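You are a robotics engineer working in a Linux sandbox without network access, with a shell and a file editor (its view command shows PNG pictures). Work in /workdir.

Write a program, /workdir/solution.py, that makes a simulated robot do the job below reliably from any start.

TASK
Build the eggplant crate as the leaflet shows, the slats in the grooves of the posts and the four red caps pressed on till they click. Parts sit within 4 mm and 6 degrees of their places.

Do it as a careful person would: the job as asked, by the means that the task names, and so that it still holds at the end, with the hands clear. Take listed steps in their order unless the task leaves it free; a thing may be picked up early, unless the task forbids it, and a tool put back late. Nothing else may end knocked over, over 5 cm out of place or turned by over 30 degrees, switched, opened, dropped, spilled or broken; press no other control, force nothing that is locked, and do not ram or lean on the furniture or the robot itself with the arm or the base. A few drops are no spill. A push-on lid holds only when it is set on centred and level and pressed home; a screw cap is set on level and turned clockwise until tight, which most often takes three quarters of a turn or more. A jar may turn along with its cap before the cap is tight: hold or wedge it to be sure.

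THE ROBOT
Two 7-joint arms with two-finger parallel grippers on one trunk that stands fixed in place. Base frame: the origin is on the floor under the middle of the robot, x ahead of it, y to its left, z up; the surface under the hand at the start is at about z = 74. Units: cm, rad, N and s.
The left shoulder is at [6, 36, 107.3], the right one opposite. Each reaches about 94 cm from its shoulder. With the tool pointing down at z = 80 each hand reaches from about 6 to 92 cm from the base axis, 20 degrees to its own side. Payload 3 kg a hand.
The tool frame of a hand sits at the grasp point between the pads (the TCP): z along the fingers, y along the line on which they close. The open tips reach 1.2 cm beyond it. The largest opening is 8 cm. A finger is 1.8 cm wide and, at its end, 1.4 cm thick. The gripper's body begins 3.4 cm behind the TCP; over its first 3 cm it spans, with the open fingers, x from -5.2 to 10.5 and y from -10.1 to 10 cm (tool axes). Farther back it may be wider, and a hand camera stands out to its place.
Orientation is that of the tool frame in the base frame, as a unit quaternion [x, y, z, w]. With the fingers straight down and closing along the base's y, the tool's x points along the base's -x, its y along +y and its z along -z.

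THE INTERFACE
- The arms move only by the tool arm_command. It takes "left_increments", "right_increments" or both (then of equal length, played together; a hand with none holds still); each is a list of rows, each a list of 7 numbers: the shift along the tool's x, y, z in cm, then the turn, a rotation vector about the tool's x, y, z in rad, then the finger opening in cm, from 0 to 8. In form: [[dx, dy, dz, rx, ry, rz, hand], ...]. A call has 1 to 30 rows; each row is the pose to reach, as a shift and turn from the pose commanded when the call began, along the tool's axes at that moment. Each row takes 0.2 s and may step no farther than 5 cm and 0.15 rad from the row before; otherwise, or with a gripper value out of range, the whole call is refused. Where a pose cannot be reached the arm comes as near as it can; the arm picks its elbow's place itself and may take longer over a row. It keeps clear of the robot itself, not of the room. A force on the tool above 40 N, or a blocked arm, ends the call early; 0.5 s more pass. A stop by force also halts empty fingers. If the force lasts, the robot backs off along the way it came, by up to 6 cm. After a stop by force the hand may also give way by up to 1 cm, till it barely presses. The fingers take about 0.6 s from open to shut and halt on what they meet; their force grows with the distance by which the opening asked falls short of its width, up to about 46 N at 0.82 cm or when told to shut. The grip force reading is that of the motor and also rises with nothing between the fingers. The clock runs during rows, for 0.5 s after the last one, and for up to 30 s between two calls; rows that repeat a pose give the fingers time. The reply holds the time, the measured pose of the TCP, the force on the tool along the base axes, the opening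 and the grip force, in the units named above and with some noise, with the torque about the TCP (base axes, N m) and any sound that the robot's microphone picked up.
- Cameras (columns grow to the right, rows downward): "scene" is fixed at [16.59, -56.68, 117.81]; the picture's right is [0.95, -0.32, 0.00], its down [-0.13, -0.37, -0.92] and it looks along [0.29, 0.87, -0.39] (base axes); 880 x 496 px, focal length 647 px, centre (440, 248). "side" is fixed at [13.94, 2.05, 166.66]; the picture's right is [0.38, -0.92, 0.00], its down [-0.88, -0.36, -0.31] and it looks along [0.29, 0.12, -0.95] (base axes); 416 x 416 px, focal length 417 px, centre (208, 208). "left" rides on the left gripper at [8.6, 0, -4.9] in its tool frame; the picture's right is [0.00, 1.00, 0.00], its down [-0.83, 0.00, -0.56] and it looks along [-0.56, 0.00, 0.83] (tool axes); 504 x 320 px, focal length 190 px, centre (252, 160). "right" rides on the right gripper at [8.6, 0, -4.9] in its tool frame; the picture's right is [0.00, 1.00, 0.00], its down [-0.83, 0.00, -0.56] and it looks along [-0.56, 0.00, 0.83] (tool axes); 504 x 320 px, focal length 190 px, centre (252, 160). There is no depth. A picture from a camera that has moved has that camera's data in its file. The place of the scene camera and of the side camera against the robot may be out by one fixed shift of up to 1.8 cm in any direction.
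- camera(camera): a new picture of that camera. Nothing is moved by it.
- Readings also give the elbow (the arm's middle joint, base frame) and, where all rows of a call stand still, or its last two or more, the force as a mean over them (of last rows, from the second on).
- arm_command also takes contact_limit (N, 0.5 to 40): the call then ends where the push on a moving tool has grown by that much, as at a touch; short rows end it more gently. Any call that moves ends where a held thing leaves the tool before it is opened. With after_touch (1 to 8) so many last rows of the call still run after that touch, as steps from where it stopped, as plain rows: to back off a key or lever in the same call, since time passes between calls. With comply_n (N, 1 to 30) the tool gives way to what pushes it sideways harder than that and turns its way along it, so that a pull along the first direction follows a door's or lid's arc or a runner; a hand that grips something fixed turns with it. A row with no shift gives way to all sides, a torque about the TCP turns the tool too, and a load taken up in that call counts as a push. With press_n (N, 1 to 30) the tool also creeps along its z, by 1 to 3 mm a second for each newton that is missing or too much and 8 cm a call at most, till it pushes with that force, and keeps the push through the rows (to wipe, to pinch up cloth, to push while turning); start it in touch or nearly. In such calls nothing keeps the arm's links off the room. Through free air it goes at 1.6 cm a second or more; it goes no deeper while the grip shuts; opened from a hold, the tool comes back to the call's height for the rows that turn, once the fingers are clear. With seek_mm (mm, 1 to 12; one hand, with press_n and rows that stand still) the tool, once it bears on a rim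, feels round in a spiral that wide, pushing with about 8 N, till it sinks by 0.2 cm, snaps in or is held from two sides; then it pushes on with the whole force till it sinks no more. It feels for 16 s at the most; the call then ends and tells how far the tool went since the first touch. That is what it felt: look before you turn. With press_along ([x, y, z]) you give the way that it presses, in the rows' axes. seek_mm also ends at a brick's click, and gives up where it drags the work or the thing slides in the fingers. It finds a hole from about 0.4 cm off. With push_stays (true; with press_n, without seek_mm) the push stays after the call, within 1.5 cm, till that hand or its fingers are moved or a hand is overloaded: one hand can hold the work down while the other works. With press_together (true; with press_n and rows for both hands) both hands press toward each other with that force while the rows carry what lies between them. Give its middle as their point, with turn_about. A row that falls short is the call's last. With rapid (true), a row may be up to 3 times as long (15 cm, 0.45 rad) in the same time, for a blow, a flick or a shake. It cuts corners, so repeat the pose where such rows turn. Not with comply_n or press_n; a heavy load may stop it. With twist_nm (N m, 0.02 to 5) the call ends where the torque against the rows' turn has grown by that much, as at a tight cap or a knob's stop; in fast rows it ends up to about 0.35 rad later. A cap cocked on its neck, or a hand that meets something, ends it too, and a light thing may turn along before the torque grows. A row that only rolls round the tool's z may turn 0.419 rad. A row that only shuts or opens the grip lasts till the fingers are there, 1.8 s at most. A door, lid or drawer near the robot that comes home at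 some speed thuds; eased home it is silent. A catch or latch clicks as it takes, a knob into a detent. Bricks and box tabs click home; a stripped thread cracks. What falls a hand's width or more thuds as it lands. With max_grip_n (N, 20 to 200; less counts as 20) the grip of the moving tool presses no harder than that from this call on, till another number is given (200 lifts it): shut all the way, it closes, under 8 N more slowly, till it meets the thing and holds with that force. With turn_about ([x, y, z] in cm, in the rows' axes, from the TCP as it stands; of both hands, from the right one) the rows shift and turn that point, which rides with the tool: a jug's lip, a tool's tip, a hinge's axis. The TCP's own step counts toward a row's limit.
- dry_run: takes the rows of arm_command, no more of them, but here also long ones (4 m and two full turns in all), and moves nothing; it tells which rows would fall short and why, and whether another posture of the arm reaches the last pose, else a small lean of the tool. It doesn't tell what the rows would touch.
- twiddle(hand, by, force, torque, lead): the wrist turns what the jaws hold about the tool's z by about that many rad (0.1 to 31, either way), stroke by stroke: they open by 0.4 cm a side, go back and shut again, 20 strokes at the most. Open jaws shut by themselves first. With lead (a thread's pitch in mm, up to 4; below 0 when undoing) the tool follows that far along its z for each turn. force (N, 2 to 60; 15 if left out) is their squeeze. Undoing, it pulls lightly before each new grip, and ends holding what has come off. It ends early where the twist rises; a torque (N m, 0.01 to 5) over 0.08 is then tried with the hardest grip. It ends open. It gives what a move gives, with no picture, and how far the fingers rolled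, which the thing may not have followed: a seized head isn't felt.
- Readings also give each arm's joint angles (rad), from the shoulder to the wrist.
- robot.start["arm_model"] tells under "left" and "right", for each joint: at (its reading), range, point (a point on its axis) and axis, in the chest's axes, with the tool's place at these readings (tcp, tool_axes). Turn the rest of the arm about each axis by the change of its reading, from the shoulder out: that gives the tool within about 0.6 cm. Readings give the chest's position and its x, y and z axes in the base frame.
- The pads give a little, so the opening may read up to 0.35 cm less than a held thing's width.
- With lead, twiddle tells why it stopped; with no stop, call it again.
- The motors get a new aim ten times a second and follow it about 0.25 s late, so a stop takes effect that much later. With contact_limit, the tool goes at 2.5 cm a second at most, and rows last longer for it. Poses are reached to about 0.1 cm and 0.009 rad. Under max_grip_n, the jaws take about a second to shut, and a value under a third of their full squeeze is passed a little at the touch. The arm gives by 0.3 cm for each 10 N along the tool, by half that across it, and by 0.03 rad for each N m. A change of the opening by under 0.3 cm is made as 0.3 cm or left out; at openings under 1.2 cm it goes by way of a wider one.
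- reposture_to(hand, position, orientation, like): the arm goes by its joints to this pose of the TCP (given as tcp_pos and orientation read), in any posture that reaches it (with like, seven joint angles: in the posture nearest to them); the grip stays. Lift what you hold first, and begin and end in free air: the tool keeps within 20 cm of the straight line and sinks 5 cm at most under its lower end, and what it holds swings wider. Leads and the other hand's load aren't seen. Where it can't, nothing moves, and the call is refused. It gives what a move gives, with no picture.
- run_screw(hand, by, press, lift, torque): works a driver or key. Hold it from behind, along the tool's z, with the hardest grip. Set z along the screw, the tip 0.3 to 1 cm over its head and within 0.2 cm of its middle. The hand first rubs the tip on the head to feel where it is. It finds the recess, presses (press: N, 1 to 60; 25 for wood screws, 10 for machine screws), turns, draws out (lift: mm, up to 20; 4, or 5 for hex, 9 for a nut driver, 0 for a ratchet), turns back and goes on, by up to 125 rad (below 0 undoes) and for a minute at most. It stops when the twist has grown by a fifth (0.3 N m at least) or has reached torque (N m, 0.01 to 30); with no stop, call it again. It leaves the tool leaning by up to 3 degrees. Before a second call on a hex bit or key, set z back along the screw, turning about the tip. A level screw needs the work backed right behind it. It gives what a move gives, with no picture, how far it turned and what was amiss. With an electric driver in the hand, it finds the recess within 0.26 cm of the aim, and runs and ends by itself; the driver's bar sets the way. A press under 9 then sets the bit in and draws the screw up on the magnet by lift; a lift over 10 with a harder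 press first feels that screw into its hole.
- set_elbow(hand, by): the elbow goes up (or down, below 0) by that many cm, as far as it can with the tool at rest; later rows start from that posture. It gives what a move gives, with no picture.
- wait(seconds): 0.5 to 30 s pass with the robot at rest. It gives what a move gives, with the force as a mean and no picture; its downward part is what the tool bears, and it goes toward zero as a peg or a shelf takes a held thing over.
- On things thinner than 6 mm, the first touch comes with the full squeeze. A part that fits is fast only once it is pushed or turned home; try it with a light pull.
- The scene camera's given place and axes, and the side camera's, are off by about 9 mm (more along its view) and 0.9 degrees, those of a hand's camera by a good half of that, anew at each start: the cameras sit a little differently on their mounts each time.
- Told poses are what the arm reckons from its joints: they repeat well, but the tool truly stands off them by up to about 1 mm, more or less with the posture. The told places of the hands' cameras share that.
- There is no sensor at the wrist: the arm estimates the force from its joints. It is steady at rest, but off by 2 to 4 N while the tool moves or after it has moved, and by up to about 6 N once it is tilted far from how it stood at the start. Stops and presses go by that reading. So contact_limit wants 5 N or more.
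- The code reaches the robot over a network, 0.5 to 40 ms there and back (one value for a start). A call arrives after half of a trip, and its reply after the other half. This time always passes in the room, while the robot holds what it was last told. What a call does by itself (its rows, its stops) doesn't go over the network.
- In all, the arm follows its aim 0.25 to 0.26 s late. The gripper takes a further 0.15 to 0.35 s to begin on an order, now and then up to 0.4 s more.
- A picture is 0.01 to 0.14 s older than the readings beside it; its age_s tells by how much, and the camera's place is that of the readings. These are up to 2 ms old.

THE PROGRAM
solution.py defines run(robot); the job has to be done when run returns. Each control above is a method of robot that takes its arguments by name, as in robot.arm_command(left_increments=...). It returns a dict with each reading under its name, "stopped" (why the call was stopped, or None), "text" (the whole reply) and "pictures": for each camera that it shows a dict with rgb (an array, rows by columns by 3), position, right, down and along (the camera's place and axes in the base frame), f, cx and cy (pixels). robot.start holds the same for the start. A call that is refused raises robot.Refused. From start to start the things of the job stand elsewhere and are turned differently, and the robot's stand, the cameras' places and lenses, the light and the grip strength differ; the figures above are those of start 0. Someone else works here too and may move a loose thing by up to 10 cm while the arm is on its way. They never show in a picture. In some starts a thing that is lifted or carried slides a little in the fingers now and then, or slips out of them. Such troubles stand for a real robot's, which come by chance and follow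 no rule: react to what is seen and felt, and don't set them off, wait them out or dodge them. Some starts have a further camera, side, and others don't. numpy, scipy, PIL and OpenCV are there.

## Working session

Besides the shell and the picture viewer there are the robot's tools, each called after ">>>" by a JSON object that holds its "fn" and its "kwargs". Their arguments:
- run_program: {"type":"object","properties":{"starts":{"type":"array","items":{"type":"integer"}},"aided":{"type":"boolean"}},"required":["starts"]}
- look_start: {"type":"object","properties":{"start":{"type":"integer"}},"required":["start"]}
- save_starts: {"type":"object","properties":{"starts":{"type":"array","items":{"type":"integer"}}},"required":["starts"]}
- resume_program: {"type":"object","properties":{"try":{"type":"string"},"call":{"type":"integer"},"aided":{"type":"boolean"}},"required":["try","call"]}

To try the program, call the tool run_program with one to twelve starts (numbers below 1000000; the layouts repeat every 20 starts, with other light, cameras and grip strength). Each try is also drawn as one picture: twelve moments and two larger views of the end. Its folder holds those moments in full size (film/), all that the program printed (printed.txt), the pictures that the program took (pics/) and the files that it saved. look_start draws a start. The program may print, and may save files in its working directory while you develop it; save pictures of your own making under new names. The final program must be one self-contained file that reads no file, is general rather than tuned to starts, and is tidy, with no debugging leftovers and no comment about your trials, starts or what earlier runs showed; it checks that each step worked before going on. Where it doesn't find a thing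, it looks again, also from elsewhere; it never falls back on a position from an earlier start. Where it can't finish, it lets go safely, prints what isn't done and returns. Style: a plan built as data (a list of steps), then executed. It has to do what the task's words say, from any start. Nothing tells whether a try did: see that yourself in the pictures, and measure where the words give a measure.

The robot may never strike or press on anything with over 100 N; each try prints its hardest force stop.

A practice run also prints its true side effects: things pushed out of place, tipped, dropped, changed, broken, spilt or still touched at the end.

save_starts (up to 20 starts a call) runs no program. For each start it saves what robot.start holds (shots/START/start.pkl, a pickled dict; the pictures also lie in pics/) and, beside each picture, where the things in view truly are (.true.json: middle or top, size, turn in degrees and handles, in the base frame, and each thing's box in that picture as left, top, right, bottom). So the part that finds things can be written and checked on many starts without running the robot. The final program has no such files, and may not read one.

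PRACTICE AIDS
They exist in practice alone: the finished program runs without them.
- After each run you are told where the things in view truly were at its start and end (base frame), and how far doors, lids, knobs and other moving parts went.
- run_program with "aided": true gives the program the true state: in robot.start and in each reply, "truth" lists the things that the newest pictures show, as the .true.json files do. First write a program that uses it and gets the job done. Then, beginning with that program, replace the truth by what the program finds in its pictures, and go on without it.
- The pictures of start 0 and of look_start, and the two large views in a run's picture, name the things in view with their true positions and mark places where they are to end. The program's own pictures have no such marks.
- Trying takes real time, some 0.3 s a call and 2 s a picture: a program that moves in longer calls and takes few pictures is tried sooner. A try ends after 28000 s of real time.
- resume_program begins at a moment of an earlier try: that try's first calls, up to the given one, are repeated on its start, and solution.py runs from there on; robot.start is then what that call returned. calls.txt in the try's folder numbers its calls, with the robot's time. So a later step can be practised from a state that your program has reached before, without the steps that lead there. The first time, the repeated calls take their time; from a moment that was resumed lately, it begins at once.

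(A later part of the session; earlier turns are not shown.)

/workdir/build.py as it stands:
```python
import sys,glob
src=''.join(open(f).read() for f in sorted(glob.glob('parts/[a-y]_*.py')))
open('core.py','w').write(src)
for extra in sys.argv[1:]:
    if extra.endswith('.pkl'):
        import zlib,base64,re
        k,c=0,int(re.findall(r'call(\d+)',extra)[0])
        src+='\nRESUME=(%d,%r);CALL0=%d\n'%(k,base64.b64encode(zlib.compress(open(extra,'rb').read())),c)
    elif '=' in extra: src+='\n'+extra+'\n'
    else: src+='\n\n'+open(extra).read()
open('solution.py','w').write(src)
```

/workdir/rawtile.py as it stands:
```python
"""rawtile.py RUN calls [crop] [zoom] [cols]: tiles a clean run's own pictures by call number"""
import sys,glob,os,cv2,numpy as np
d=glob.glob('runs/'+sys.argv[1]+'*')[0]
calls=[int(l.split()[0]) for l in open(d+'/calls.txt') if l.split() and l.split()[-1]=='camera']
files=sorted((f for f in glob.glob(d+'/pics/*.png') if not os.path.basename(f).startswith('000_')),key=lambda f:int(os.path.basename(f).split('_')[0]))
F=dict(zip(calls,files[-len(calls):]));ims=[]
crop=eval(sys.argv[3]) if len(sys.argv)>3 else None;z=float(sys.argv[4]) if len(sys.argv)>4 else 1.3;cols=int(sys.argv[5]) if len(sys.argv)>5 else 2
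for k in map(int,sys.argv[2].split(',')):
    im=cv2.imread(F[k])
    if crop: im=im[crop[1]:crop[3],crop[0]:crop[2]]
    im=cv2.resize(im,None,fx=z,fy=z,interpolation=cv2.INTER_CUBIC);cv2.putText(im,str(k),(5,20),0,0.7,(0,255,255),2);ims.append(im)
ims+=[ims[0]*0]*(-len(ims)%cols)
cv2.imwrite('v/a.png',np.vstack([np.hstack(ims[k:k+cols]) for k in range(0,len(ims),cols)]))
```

```bash
cd /workdir && sed -n 470,645p parts/g_job.py
```

```text
            for seat in table_seats(part.kind, spot):
                points = apply(seat.pose, part.shape.points)
                if part.kind == 'post':
                    again = seat.pose @ tool_pose(0, 0, 8.0, 0, -45)
                    seat.cost += min(tightness(relief, apply(raised(again, 0.6), hand_skin(3.7))) + strain(self.left, again), 12)
                if relief.rise(points, 0.25) < 0.1 and relief.wall_gap(points) > 0.25 and points[:, 0].min() > self.edge - 1:
                    seats.append(seat)
        return seats

    def ways_round(self, start, goal):
        """Two short ways (lists of x, y) from pose to pose that lead round the crate's front rather than over or behind it."""
        floor, ways = self.fixtures['floor'].pose, []
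        behind = 0, 4 * np.sign(apply(inv(floor), self.fixtures['leaflet'].middle)[1])
        corners = [apply(floor, (a * 15, b * 12, 0)) for a, b in CORNERS]
        for stops in itertools.chain(*(itertools.permutations(corners, count) for count in range(3))):
            ends = apply(inv(floor), [start[:3, 3], *stops, goal[:3, 3]])[:, :2]
            legs = [np.linspace(a, b, 30)[:, None] - behind for a, b in zip(ends, ends[1:])]
            over = [(abs(leg) < np.add(CORNER, [(-1, 3), (2, 6)])).all(2).sum(1).mean() for leg in legs]
            ways.append((np.linalg.norm(np.diff(ends, axis=0), axis=1) @ (1 + 2 * np.array(over)), [stop[:2] for stop in stops]))
        return [stops for _, stops in sorted(ways, key=lambda way: way[0])[:2]]

    # ---- taking and setting parts

    def grasp(self, thing, grip):
        """Looks at the thing from just over it and shuts the fingers on it. Gives its pose in the tool frame."""
        arm = self.left
        self.right.retrace()
        self.misses.append(thing.pose @ grip.approach)
        arm.travel(raised(thing.pose @ grip.approach, 5), self.relief(), grip.opening, onward=5)
        views, before = [arm.look()], thing.pose
        if thing.kind in RACKS:
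            self.track(views, thing)
        elif thing in self.base:
            self.track(views, self.base[thing])
            self.refine(views, thing)
        elif self.astray(thing):
            self.best_of(views, [thing], [before], STILL)
        else:
            self.best_of(views, [thing], [before], ON_TABLE, (4, 4, 3, 2), 12)
        if thing is not self.right.load and support(views, [thing], self.things())[0] < 0.48:
            thing.pose = before
            raise Trouble(f'the {thing.kind} is not where it was')
        goal = arm.true_to(thing.pose @ grip.approach)
        above, lowest = raised(goal, 3), raised(goal, -0.5 * grip.shallow)
        if not arm.move(line(arm.aim, above, 1.0) + [above] + line(above, lowest, 0.5), contact_limit=8):
            if not grip.shallow or arm.pose[2, 3] > goal[2, 3] + 0.15:
                raise Trouble(f'the fingers met something beside the {thing.kind}')
            arm.go(raised(arm.aim, 0.06))
        error = untwist(inv(arm.pose) @ thing.pose @ grip.approach)
        arm.grip(0)
        if arm.width < 0.45 or (grip.firm and abs(arm.width - grip.width) > 0.35):
            arm.grip(grip.opening)
            raise Trouble(f'the fingers missed the {thing.kind}')
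        self.misses.pop()
        return twist(error * (1, 0, 1, 0, 1, 0)) @ inv(grip.tool)

    def take(self, part, grip):
        """Lifts a part, and sets it down again if it is jammed so that the crate or a rack comes along."""
        arm, spot = self.left, apply(part.pose @ grip.tool, [(0, 0, 0)]) * (1, 1, 0) + (0, 0, TABLE + 0.3)
        tipped = part in self.base and lean_of(part.pose) > 7.5
        under = [rack for rack in self.homes if (tipped or self.astray(part)) and depth_in([rack], spot)[0] > 0]
        under = [] if self.right.load else under + [self.fixtures['floor']] * int(self.in_crate(part))
        arm.hold = self.grasp(part, grip)
        arm.load, self.firm, self.unsure = part, grip.firm, self.unsure or self.astray(part)
        self.note_loose(part)
        if self.right.load:
            self.right.load = None
            self.right.grip(2.6)
            self.right.go(VICE @ shift(z=-12), 2.0)
            self.right.trail = [PARKED]
            self.right.retrace()
        if tipped:
            arm.go(righted(arm.aim @ arm.hold) @ inv(arm.hold), 0.2)
        start = arm.aim
        arm.go(raised(start, 2.5), 0.6)
        if not all(self.stands_flat(fixture) for fixture in under):
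            arm.go(start, 0.3, contact_limit=8)
            self.misses.append(start)
            self.let_go()
            raise Trouble(f'the {part.kind} is jammed')

    def let_go(self):
        """Opens the left hand and draws it up, at first along the faces of its fingers."""
        arm = self.left
        arm.load = None
        arm.grip(min(round(arm.width, 1) + 1.2, 8))
        clear = shift(*3 * unit(UP - arm.aim[2, 1] * arm.aim[:3, 1])) @ arm.aim
        arm.move(line(arm.aim, clear, 1.5) + line(clear, raised(clear, 3), 1.5))

    def line_up(self, seat, twirl):
        """Brings the load over its seat and measures both, once more if it has turned in the fingers. Gives the tool's goal."""
        arm, base = self.left, self.fixtures[seat.base or 'floor']
        for _ in range(3):
            hold = arm.hold
            over = raised(self.seat_pose(seat) @ twirl @ inv(hold), seat.entry + HOVER)
            ways = self.ways_round(arm.aim, over) if seat.kind != 'post' else ()
            arm.travel(over, self.relief(), ways=ways, onward=seat.entry + HOVER - seat.may_fall)
            self.watch()
            own = arm.look()
            if seat.base:
                self.track([own], base)
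            side = self.side_view(base) if seat.base else self.right.look()
            if seat.posts:
                self.measure_posts([own, side], [self.seated[name] for name in seat.posts])
            self.measure_load(own, side, self.firm)
            if apart(hold, arm.hold)[1] < 6:
                return self.seat_pose(seat) @ twirl @ inv(arm.hold)
            self.right.retrace()
        raise Trouble(f'the {seat.kind} does not stay put in the fingers')

    def lower_into(self, seat, twirl):
        """Lowers the load into its seat. False if it stuck on the way, and has been lifted off again."""
        arm, put = self.left, self.line_up(seat, twirl)
        relief, opening = self.relief(), round(arm.width + 1.2, 1)
        height = seat.release(relief, put, opening)[1]
        if seat in SEATS and relief.rise(apply(raised(put, height), hand_skin(opening)), 0.125) > 0.15:
            raise Trouble(f'the hand has no room to set the {seat.kind} in')
        way = max(seat.ways_in(self.seat_pose(seat), put), key=lambda way: (arm.ease(way[0]), arm.gap_to_other(way[:1], 0)))
        way = [raised(T, max(put[2, 3] + height - T[2, 3], 0)) for T in way]
        arm.go(arm.true_to(way[0]), 0.5)
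        *way, goal = (arm.true_to(T) for T in [*way, raised(put, height)])
        poses = line(arm.aim, way[0]) + [T for a, b in zip(way, way[1:]) for T in line(a, b, 0.15)] + line(way[-1], goal, 0.5)
        arm.move(poses, contact_limit=9)

        def stuck():
            return seat.base and not arm.clicked and arm.pose[2, 3] - goal[2, 3] > (0.55 if seat.kind == 'cap' else 0.4)

        if stuck() and seat.kind in ('post', 'cap'):
            arm.move([arm.aim], press_n=12, seek_mm=3, press_along=arm.downward)
        if not stuck():
            return True
        arm.go(raised(way[0], 4), 0.5)
        self.measure_load(arm.look(), self.side_view(self.fixtures[seat.base]), self.firm)
        self.right.retrace()
        return False

    def press_home(self):
        """Presses the held cap down, harder by steps, till it clicks."""
        arm = self.left
        if not arm.clicked:
            arm.move([arm.aim] * 10, press_n=30, press_along=arm.downward)
        if not arm.clicked:
            arm.go(raised(arm.aim, -0.6), 0.04, contact_limit=6)
        if not arm.clicked:
            arm.go(raised(arm.aim, -0.6), 0.2)
        return arm.clicked

    def set_in(self, seat, twirl):
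        """Puts the load in the seat, and checks that it stays there. A post that was set in from the side is looked at from above."""
        arm, part = self.left, self.left.load
        if not any(self.lower_into(seat, twirl) for _ in range(3)):
            raise Trouble(f'the {seat.kind} does not go in')
        if seat.kind == 'cap' and seat.base and not self.press_home():
            raise Trouble('the cap did not click')
        self.let_go()
        part.pose = self.seat_pose(seat) @ twirl
        if not seat.base or (part.kind == 'post' and lean_of(arm.pose) < 155):
            self.unsure = True
            return
        views = [arm.look()]
        if part.kind != 'cap':
            self.track(views, self.fixtures[seat.base])
            views.append(self.side_view(self.fixtures[seat.base]))
            share = self.best_of(views, [part], [pose @ twirl for pose in leanings(part.kind, self.seat_pose(seat))], FREE)
            if share < 0.6 or (seat in SEATS and not self.sits_in(part, seat)):
                raise Trouble(f'the {seat.kind} does not sit right')
        self.note_seated(views, part, seat)

    def hand_over(self, seat, twirl):
        """Gives the load to the right hand, which turns it on edge."""
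        left, right, part = self.left, self.right, self.left.load
        right.retrace()
        left.travel(seat.pose @ twirl @ inv(left.hold), self.relief(), ways=self.ways_round(left.aim, seat.pose))
        right.go(seat.tool @ shift(z=-12))
        self.measure_load(left.look(), right.look(), self.firm)
        left.go(left.true_to(seat.pose @ twirl @ inv(left.hold)), 1.0)
```

```bash
cd /workdir && python rawtile.py 056_start193 300,301,305,306,312,313,319,320,324,333,334,345,346,351,352,357 None 0.95 4
```

```text
(no output)
```

View /workdir/v/a.png

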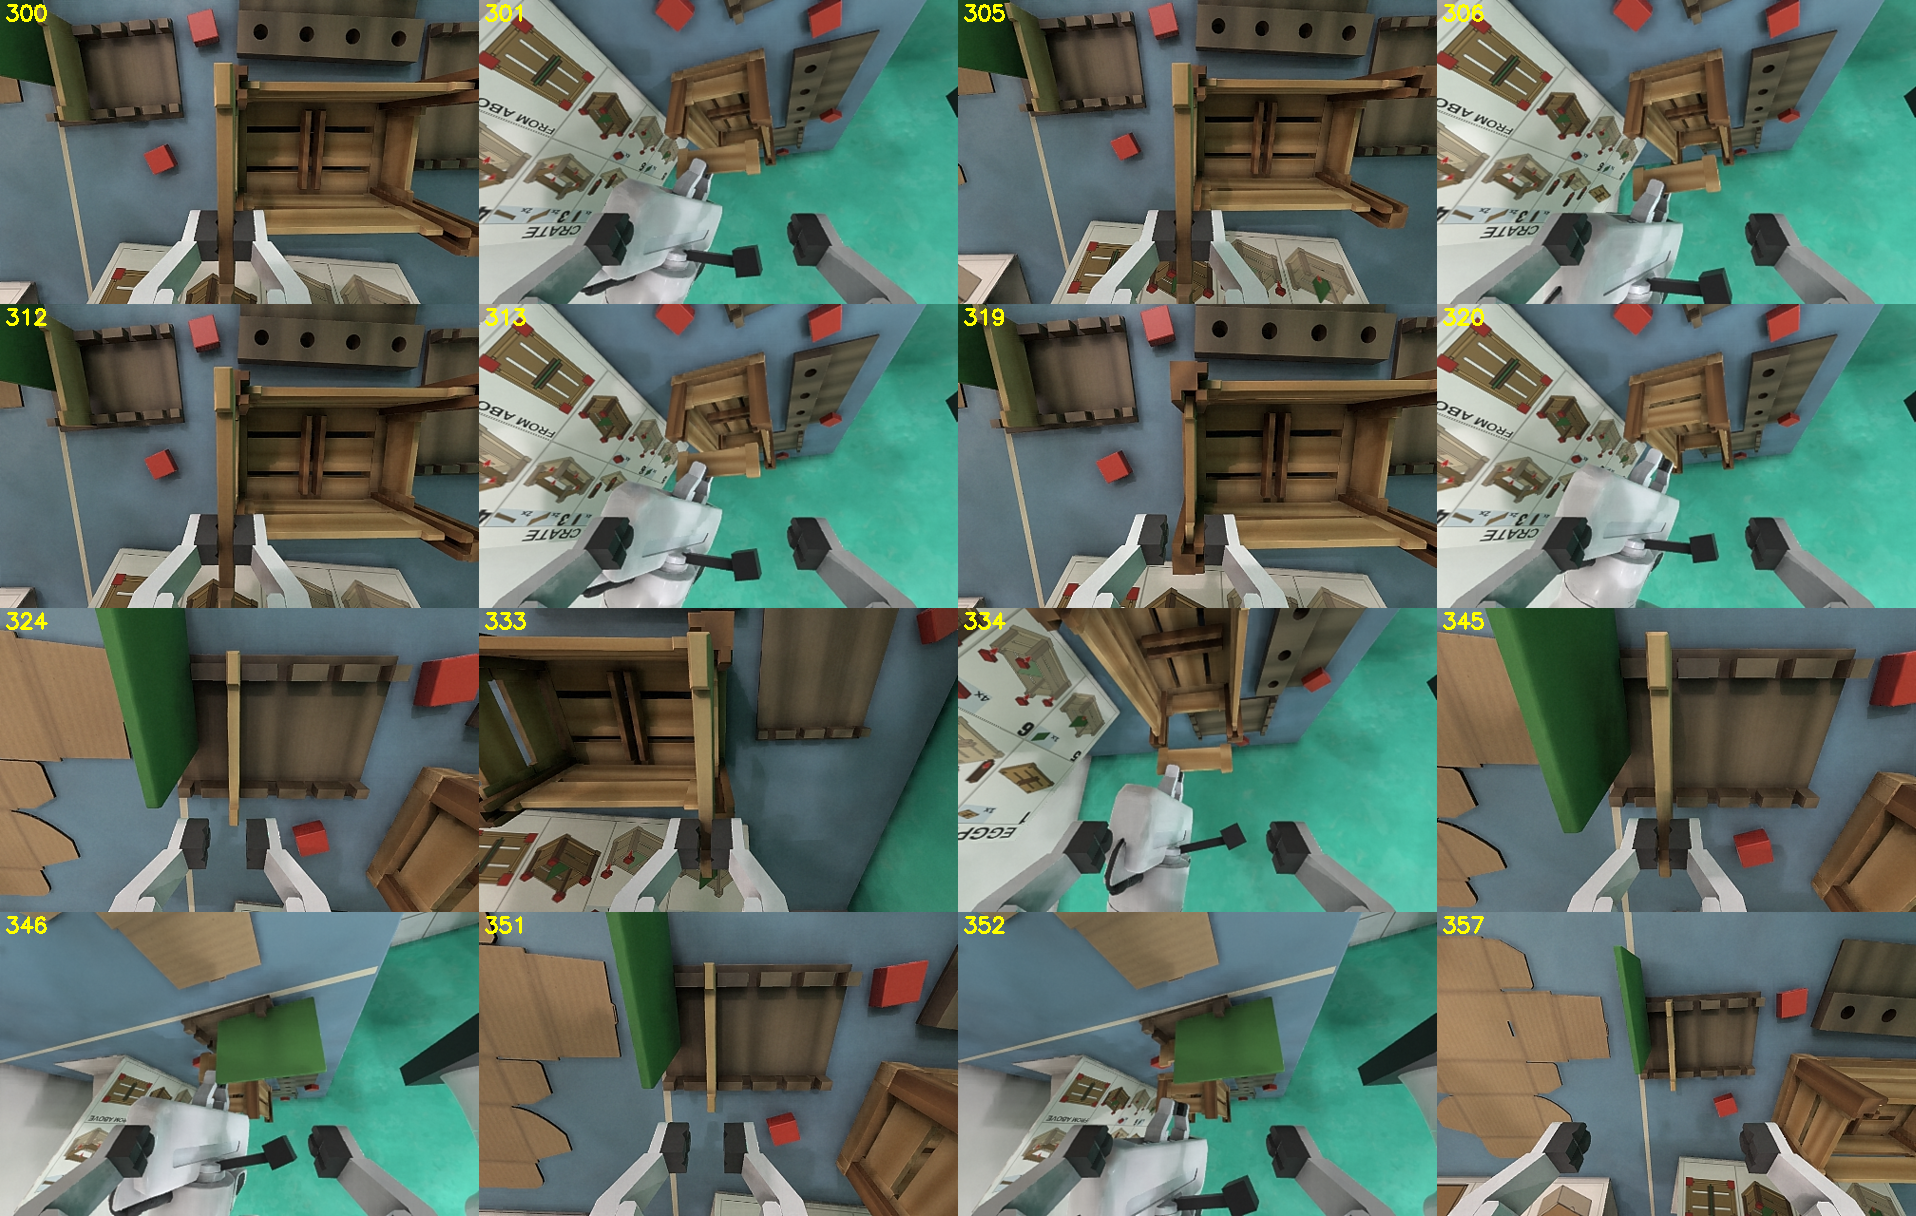

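```bash
cd /workdir && python rawtile.py 056_start193 379,388,441,450,451,459,460,465,466,471,584,627,632,633,638,639,704,712,713,719 None 0.95 4
```

```text
(no output)
```

View /workdir/v/a.png

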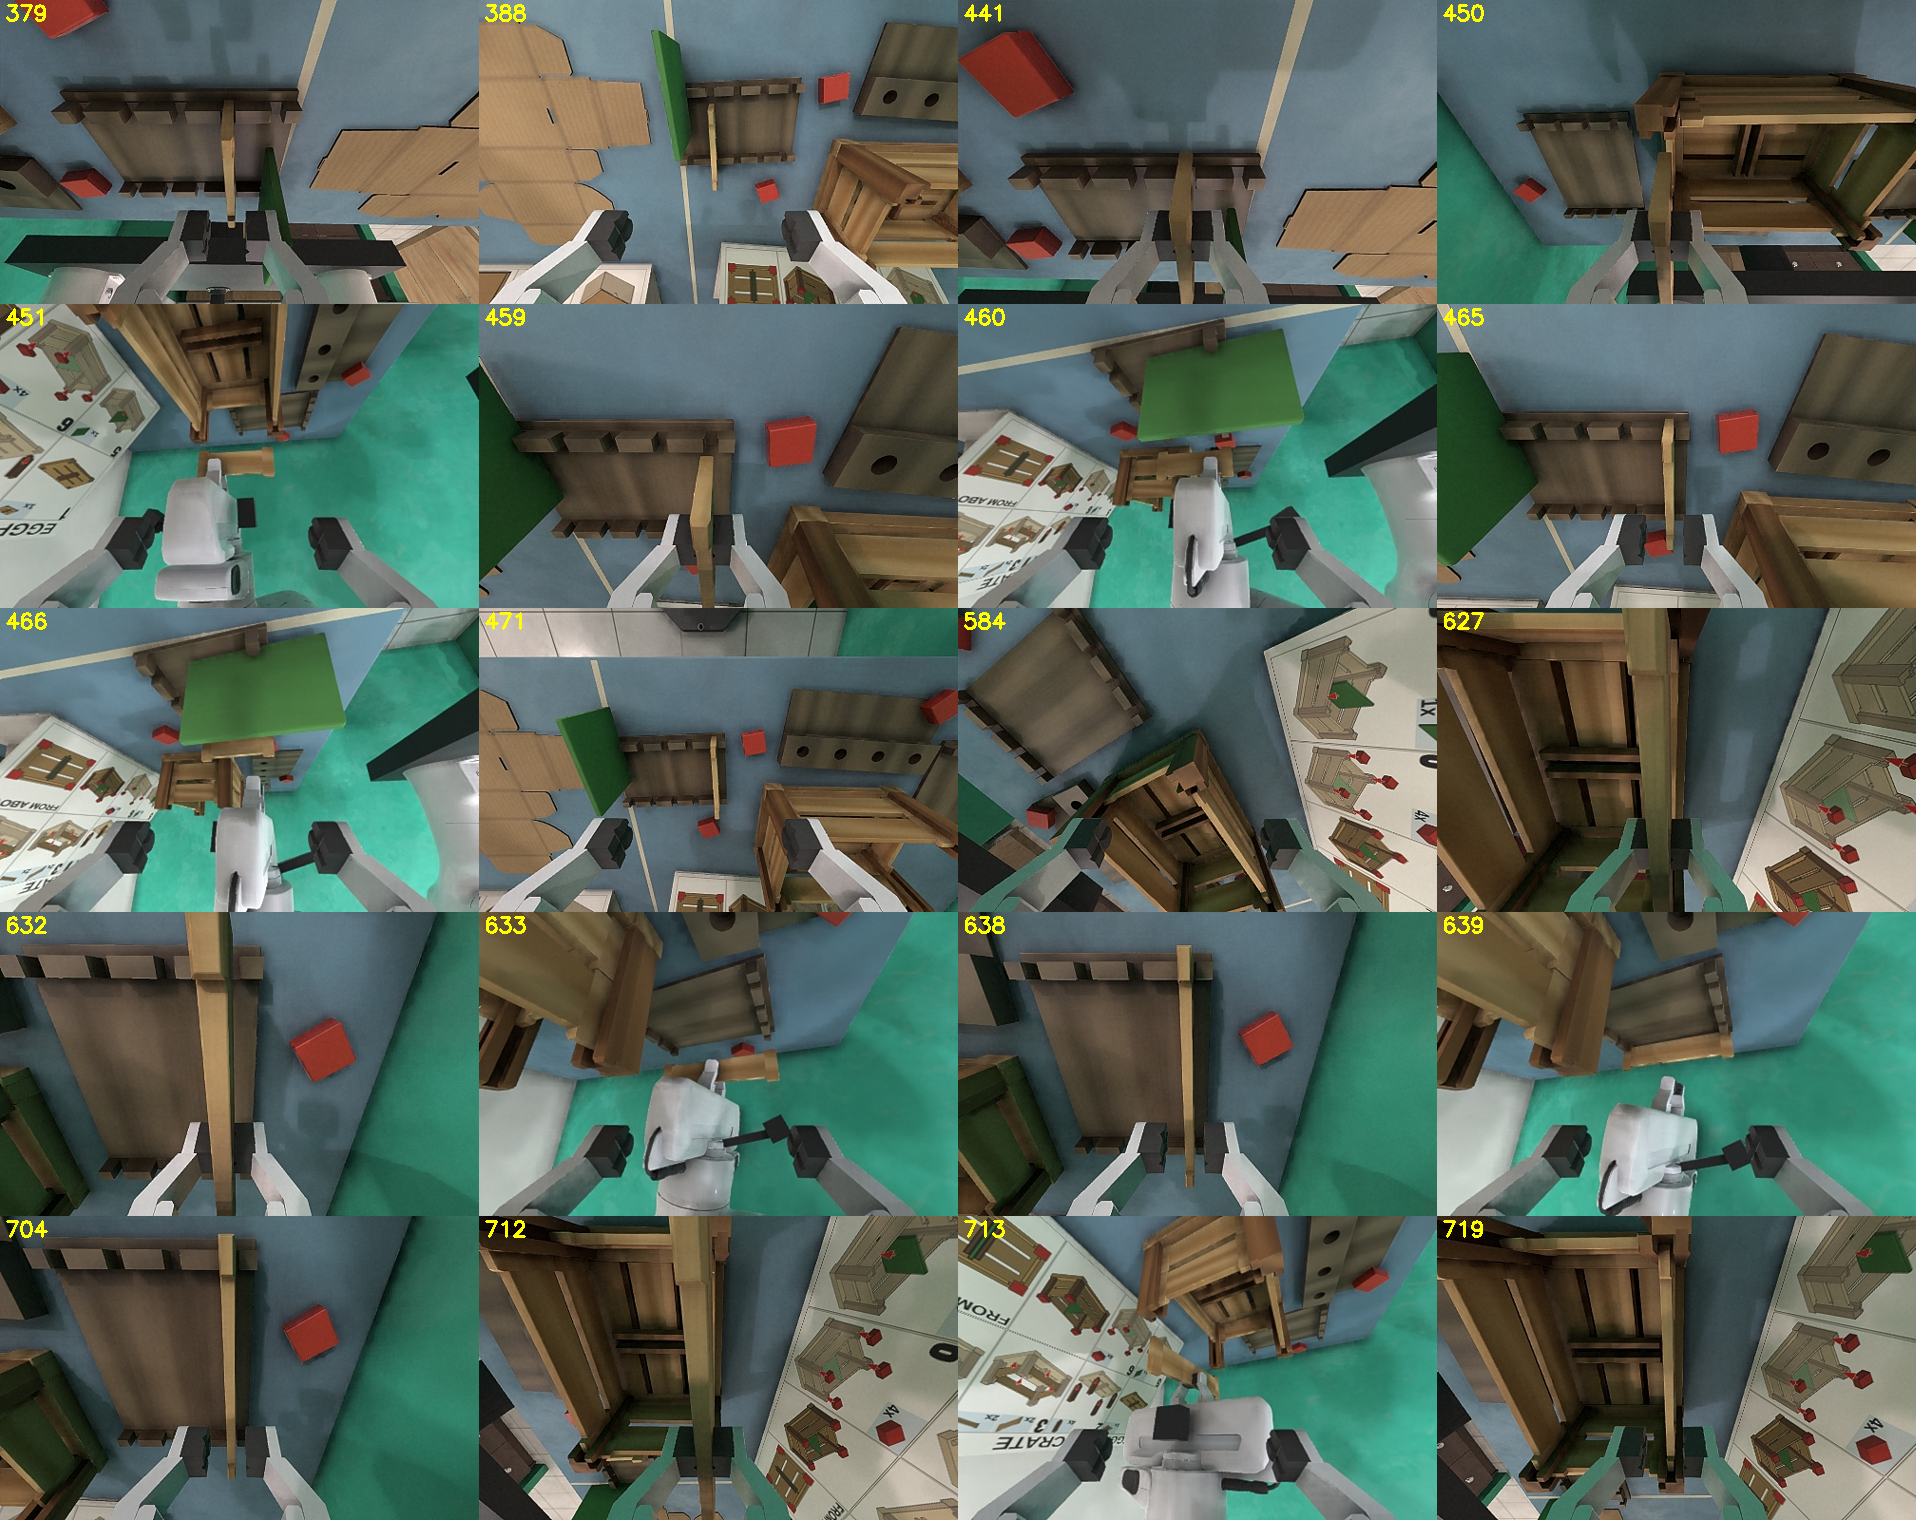

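```bash
cd /workdir && awk '{print $1,$2,$4}' runs/056_start182/calls.txt | awk '$3=="camera" && $1>330{printf "%s:%s ",$1,$2}' | head -c 1500; echo; echo; awk '{print $1,$2,$4}' runs/056_start189/calls.txt | awk '$3=="camera" && $1>330{printf "%s:%d ",$1,$2}' | head -c 3000
```

```text
332:708.2 333:708.5 339:722.1 340:722.6 344:730.5 352:748.1 353:748.7 358:761.1 359:761.7 363:772.4 369:784.7 372:791.3 386:815.6 387:816.0 393:829.2 397:838.7 406:859.5 407:859.9 413:874.0 417:882.8 429:901.7 430:902.1 434:910.6 435:911.1 440:934.0 441:934.0 444:936.6 445:937.2 450:960.1 451:960.1 454:962.6 455:963.1 460:986.0 461:986.0 465:993.7 466:993.8 474:1008.6 477:1012.7 480:1018.5 483:1022.2 486:1026.4 490:1034.7 493:1037.5 496:1054.8 504:1071.1 505:1071.6 511:1085.9 515:1093.7 524:1113.9 525:1114.4 531:1128.7 535:1135.5 538:1139.6 541:1145.5 

333:726 341:743 342:744 348:758 352:768 360:787 361:787 367:801 372:817 380:834 381:834 387:847 388:847 392:856 393:856 398:879 399:879 402:882 403:882 408:905 409:905 412:908 413:908 418:932 419:932 423:940 424:940 432:955 435:960 438:965 441:969 444:975 447:978 450:997 460:1017 461:1017 467:1031 471:1039 480:1054 483:1058 486:1064 489:1068 492:1072 496:1080 499:1083 502:1103 505:1107 508:1113 511:1117 515:1135 523:1154 524:1154 533:1173 536:1177 539:1183 542:1187 545:1193 548:1196 551:1204 554:1208 557:1214 560:1218 569:1239 578:1262 579:1263 584:1287 585:1287 591:1300 592:1300 597:1324 598:1324 604:1336 605:1337 610:1361 611:1361 619:1383 620:1383 629:1403 632:1407 635:1413 638:1417 650:1435 653:1437 656:1456 659:1460 662:1466 665:1470 668:1488 672:1495 675:1499 678:1505 681:1508 684:1514 687:1517 690:1532 693:1537 696:1542 699:1546 704:1564 716:1591 717:1591 727:1613 730:1617 733:1623 736:1627 739:1631 743:1639 746:1642 749:1649 752:1653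 755:1659 758:1663 761:1667 764:1674 777:1697 778:1697 788:1718 791:1722 794:1727 797:1731 800:1735 804:1743 807:1746 810:1764 813:1768 816:1773 819:1777 822:1781 825:1793 833:1809 834:1809 844:1830 847:1834 850:1840 853:1844 856:1848 860:1856 863:1859 866:1866 869:1870 872:1876 875:1880 878:1884 881:1892 895:1912 896:1912 906:1933 909:1937 912:1943 915:1947 918:1951 922:1959 925:1962 928:1981 931:1985 934:1991 937:1995 940:1999 948:2024 956:2041 957:2041 967:2062 970:2066 973:2072 976:2075 979:2080 983:2088 986:2091 989:2108 997:2126 998:2126 1004:2140 1008:2147 1011:2151 1014:2157 
```

```bash
cd /workdir && python rawtile.py 056_start182 417,429,430,434,435,440,441,444,445,450,451,460,461,465,466,504 None 0.95 4
```

```text
(no output)
```

View /workdir/v/a.png

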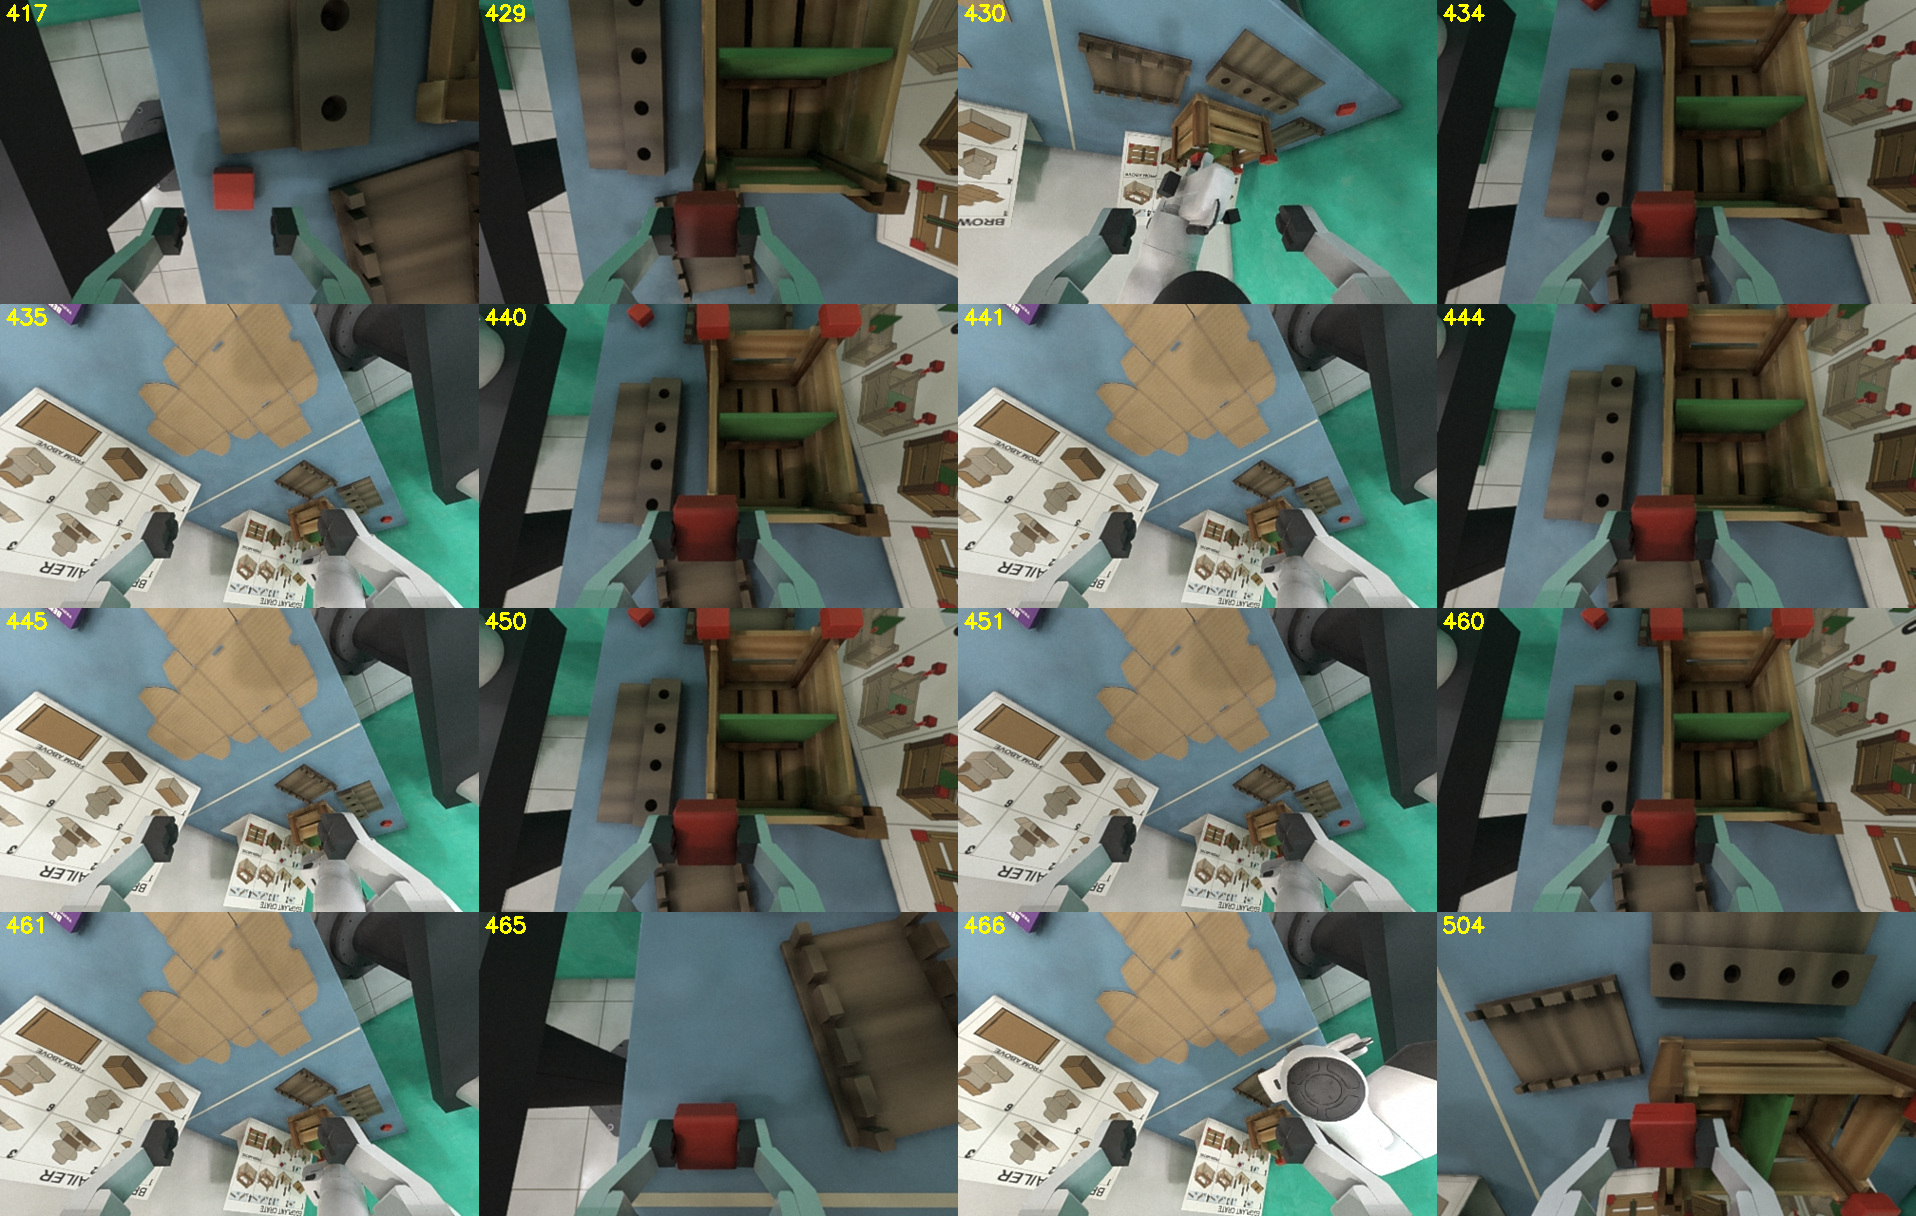

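```bash
cd /workdir && for r in 036 041 047 056; do echo "== $r"; cat runs/${r}_start*/printed.txt | grep -E "^(Mishap|Not done)" | sort | uniq -c | sort -rn | head -12; done; cat hooks.py | head -120
```

```text
== 036
      9 Mishap: no cap can be brought to its place
      4 Mishap: the cap does not go in
      2 Mishap: the cap is not where it was
      1 Not done: cap
      1 Mishap: the short slat slipped out of the fingers
      1 Mishap: the long slat slipped out of the fingers
      1 Mishap: the cap slipped out of the fingers
== 041
     10 Mishap: the left hand has no free way
      8 Mishap: the left hand stopped on its way
      5 Mishap: the short slat slipped out of the fingers
      1 Not done: cap, cap
      1 Not done: cap
      1 Mishap: the post slipped out of the fingers
      1 Mishap: the long slat slipped out of the fingers
      1 Mishap: the divider is not where it was
      1 Mishap: the cap slipped out of the fingers
      1 Mishap: the cap is not where it was
      1 Mishap: the cap did not click
      1 Mishap: no divider can be brought to its place
== 047
      9 Mishap: no divider can be brought to its place
      8 Mishap: the cap did not click
      3 Mishap: the short slat slipped out of the fingers
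      1 Not done: divider, cap, cap, cap, cap
      1 Not done: cap, cap, cap, cap
      1 Mishap: the long slat slipped out of the fingers
      1 Mishap: the fingers met something beside the long slat
      1 Mishap: the divider slipped out of the fingers
      1 Mishap: the cap is not where it was
      1 Mishap: the cap does not stay put in the fingers
== 056
      4 Mishap: the cap is not where it was
      3 Mishap: the cap does not go in
      2 Mishap: the cap slipped out of the fingers
      2 Mishap: a post does not show in its socket
      1 Mishap: the short slat slipped out of the fingers
      1 Mishap: the divider slipped out of the fingers
# ---- development hooks
import pickle, time, traceback, io, zlib
LOG=open('log.txt','w')
def say(*a):
    print(*a,file=LOG,flush=True)
def P(T): 
    import warnings
    with warnings.catch_warnings():
        warnings.simplefilter('ignore');a=Rotation.from_matrix(T[:3,:3]).as_euler('ZYX',degrees=True)
    return '(%.2f %.2f %.2f|%.1f %.1f %.1f)'%(*T[:3,3],*a)
def D(T):
    d=untwist(T);return '[%.2f %.2f %.2f|%.1f %.1f %.1f]'%(*d[:3],*np.degrees(d[3:]))
class Recorder:
    def __init__(s,robot): s.robot=robot;s.start=robot.start;s.tape=[];s.Refused=getattr(robot,'Refused',Exception)
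    def __getattr__(s,name):
        def call(**kw):
            drop=name=='arm_command' and ARMED[0] is not None and 'left_increments' in kw
            if drop:
                rows=kw['left_increments'];k=min(ARMED[0],len(rows)-3);ARMED[0]=None;rows=[list(x) for x in rows[:k+3]]
                for x in rows[k:]: x[6]=JOB[0].left.width+0.45
                kw=dict(kw,left_increments=rows)
            r=getattr(s.robot,name)(**kw)
            if drop: r=dict(r,text=r['text']+'\nINJECTED: the held thing left the tool',left_grip_width=r['left_grip_width'])
            s.tape.append((name,kw,r));return r
        return call
REC=[None];ARMED=[None];DROPS=dict(p={},most=0,salt=0);RNG=[None]
_follow=Arm.follow
def follow(self,poses,opening):
    if self.load and self.side=='left' and DROPS['most']>0 and len(poses)>10 and not JOB[0].__dict__.get('tidying') and RNG[0].random()<DROPS['p'].get(self.load.kind,0):
        DROPS['most']-=1;ARMED[0]=1+int(RNG[0].exponential(3.5)) if RNG[0].random()<0.85 else int(RNG[0].random()*len(poses));say('NOTE drop',self.load.kind,'row',ARMED[0],'of',len(poses))
    return _follow(self,poses,opening)
Arm.follow=follow
_move=Arm.move
def move(self,poses,opening=None,**kw):
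    ok=_move(self,poses,opening,**kw);r=self.reply;s=self.side
    extra=[l for l in r['text'].split('\n') if not l.startswith(('left_','right_','chest','clock','left joints','right joints','hardest','stops so','truth'))]
    say('  #%d %s'%(len(REC[0].tape),s[0]),P(frame(self.pose[:3,:3]@DOWN,self.pose[:3,3])),'err',np.round(self.pose[:3,3]-poses[-1][:3,3],2).tolist(),'w',self.width,'F',r.get(s+'_mean force',r[s+'_ft_force']),'ey %.0f'%r[s+'_elbow'][1],kw or '',' | '.join(extra)[:400])
    return ok
Arm.move=move
_swing=Arm.swing
def swing(self,tool,postures):
    j=self.joints
    try: _swing(self,tool,postures)
    finally: say('  #%d swing'%len(REC[0].tape),self.side,len(postures),j[:3].round(1).tolist(),'->',self.joints[:3].round(1).tolist(),'ey %.0f'%self.elbow[1],'NOTE leant'*('leant' in self.reply['text']))
Arm.swing=swing
_fit=fit
def fit(views,groups,scenery,reaches=(4,3,2,2),lens=None,far=0):
    _fit(views,groups,scenery,reaches,lens,far)
    if QUIET[0]: return
    for g in groups:
        say('     fit #%d'%len(REC[0].tape),g.things[0].kind,len(g.things),'v%d'%len(views),P(g.things[0].pose),'d',D(inv(g.origin)@g.pivot),'sup %.2f %.0f'%support(views,g.things,scenery),'lens '+D(lens.error) if lens else '')
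QUIET=[False]
_best=Job.best_of
def best_of(self,views,thing,poses,*a,**k):
    QUIET[0]=True;r=_best(self,views,thing,poses,*a,**k);QUIET[0]=False
    say('     best',thing[0].kind,P(thing[0].pose),'d',D(inv(poses[0])@thing[0].pose),'%.2f'%r);return r
Job.best_of=best_of
_choose=Job.choose
def choose(self,parts,seats,any_grip=False):
    t=time.time();r=_choose(self,parts,seats,any_grip);self.tidying=any_grip
    if r[1] is None: say('   NOTE choose: none' if any_grip else '   choose: none',[(p.kind,P(p.pose)) for p in parts if any_grip]);return r
    g=r[2];say('   NOTE'*any_grip+'   choose %.1f'%r[0],r.seat.name,'w%.1f'%g.width,'rough'*int(not g.firm),'shallow'*int(g.shallow),r[1].kind,P(r[1].pose),'at',np.round(coordinates(r[1].pose@g.approach),0).astype(int).tolist(),'put',np.round(coordinates(self.seat_pose(r.seat)@r.twirl@g.tool),0).astype(int).tolist(),'open',g.opening,'%.1fs'%(time.time()-t));return r
Job.choose=choose
def wrap_step(name):
    f=getattr(Job,name)
    def g(self,*a,**k):
        if name=='survey' and self.surveyed or name=='fit_part' and a[0].name in self.seated: return f(self,*a,**k)
        say('==',name,*[getattr(x,'name',getattr(x,'kind','')) for x in a],'#%d'%len(REC[0].tape),'t %.0f'%(time.time()-T0));JOB[0]=self
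        n=[i for i,s in enumerate(PLAN0) if s[0]==name and s==(name,*a)]
        if n and n[0] not in STEP: STEP.append(n[0]);dump_state(self,('/tmp/' if type(REC[0].robot).__name__=='Fake' else '')+'state_%02d_call%d.pkl'%(n[0],len(REC[0].tape)+CALL0))
        try:
            r=f(self,*a,**k)
            if name=='take_stock':
                dump_state(self,'stock_call%d.pkl'%(len(REC[0].tape)+CALL0));say('   NOTE stock: missing',self.missing(),'astray',[(p.kind,p.middle.round(1).tolist(),round(lean_of(p.pose))) for p in self.parts if self.astray(p)])
            return r
        except Trouble as e: say('!! Trouble in',name,e);raise
    setattr(Job,name,g)
STEP=[];CALL0=0;RESUME=None;REREAD=False
class PK(pickle.Pickler):
    def persistent_id(s,o):
        if isinstance(o,type) and o.__name__ in ('Thing','Arm','Lens','Chain','Job','Seat','Group','Vice'): return ('c',o.__name__)
        if isinstance(o,Shape): return ('s',[k for k in SHAPES if SHAPES[k] is o][0])
        if isinstance(o,Recorder): return ('r',0)
        if isinstance(o,View): return ('n',0)
class UP_(pickle.Unpickler):
    def persistent_load(s,p): return globals()[p[1]] if p[0]=='c' else SHAPES[p[1]] if p[0]=='s' else REC[0] if p[0]=='r' else None
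def dump_state(job,name):
    with open(name,'wb') as f: PK(f).dump(job)
def load_state(name):
    with open(name,'rb') as f: return UP_(f).load()
NAMES={'floor':'crate floor','post':'corner post','cap':'corner cap'}
_look=Arm.look
def look(self):
    v=_look(self);r=REC[0].tape[-1][2];j=JOB[0];tr=r.get('truth') if isinstance(r,dict) else None
    if j:
        T=j.things();SNAPS[len(REC[0].tape)]=dict(side=self.side,lens=self.lens.error.copy(),width=self.width,hold=j.left.hold.copy(),load=T.index(j.left.load) if j.left.load else None,other=(self.other.pose,self.other.width),things=[(t.kind,t.pose.copy()) for t in T],wall=j.wall)
    if tr and j and any(t.kind=='cap' for t in j.parts):
        out=[]
        for t in (tr['things'] if isinstance(tr,dict) else tr):
            c=[x for x in j.things() if NAMES.get(x.kind,x.kind)==t['name']]
            if not c: continue
            x=min(c,key=lambda x:np.linalg.norm(x.middle-t['centre']));d=np.array(t['centre'])-x.middle
            if x is j.left.load and self is j.left: out.append('LOAD d%s tilt %s/%.1f'%(np.round(d@v.tool[:3,:3],2).tolist(),t['tilt'],lean_of(x.pose)))
            elif np.linalg.norm(d)>0.45 and x not in (j.left.load,j.right.load) and all(np.linalg.norm(np.subtract(t['centre'],o))>0.5 for o in TOLD): TOLD.append(t['centre']);out.append('OFF %s %s d%s tilt %s'%(t['name'],t['centre'],d.round(1).tolist(),t['tilt']))
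        if out: say('     truth #%d'%len(REC[0].tape),'; '.join(out))
    return v
Arm.look=look
SNAPS={};TOLD=[];PLAN0=list(PLAN);NEW={};JOB=[None];T0=time.time()
for n in {s[0] for s in PLAN}|{'take_stock','drag','unbuild','shift_rack','pull_away','shift_divider','slide','recover','hand_over'}: wrap_step(n)
_run=run
def run(robot):
    REC[0]=rec=Recorder(robot);RNG[0]=np.random.default_rng((int(np.sum(robot.start['pictures']['left']['rgb'][::7,::7])) if (robot.start.get('pictures') or {}).get('left') else 0)+DROPS['salt'])
    if RESUME:
        import base64
        job=UP_(io.BytesIO(zlib.decompress(base64.b64decode(RESUME[1])))).load()
        job.left.chain.wall=job.right.chain.wall=job.wall;Lens.cast=0.0
        for a in (job.left,job.right): a.came_from=a.__dict__.get('came_from',a.pose)
        job.homes=job.homes or {job.fixtures[k]:job.fixtures[k].pose for k in('long rack','short rack')}
        if REREAD:
            for a in (job.left,job.right): a.load=None;a.read(robot.start);a.aim=a.came_from=a.pose;a.opening=min(a.width,8);a.trail=[]
```

```bash
cd /workdir && cp solution.py good_056.py && python build.py hooks.py
```

```text
(no output)
```

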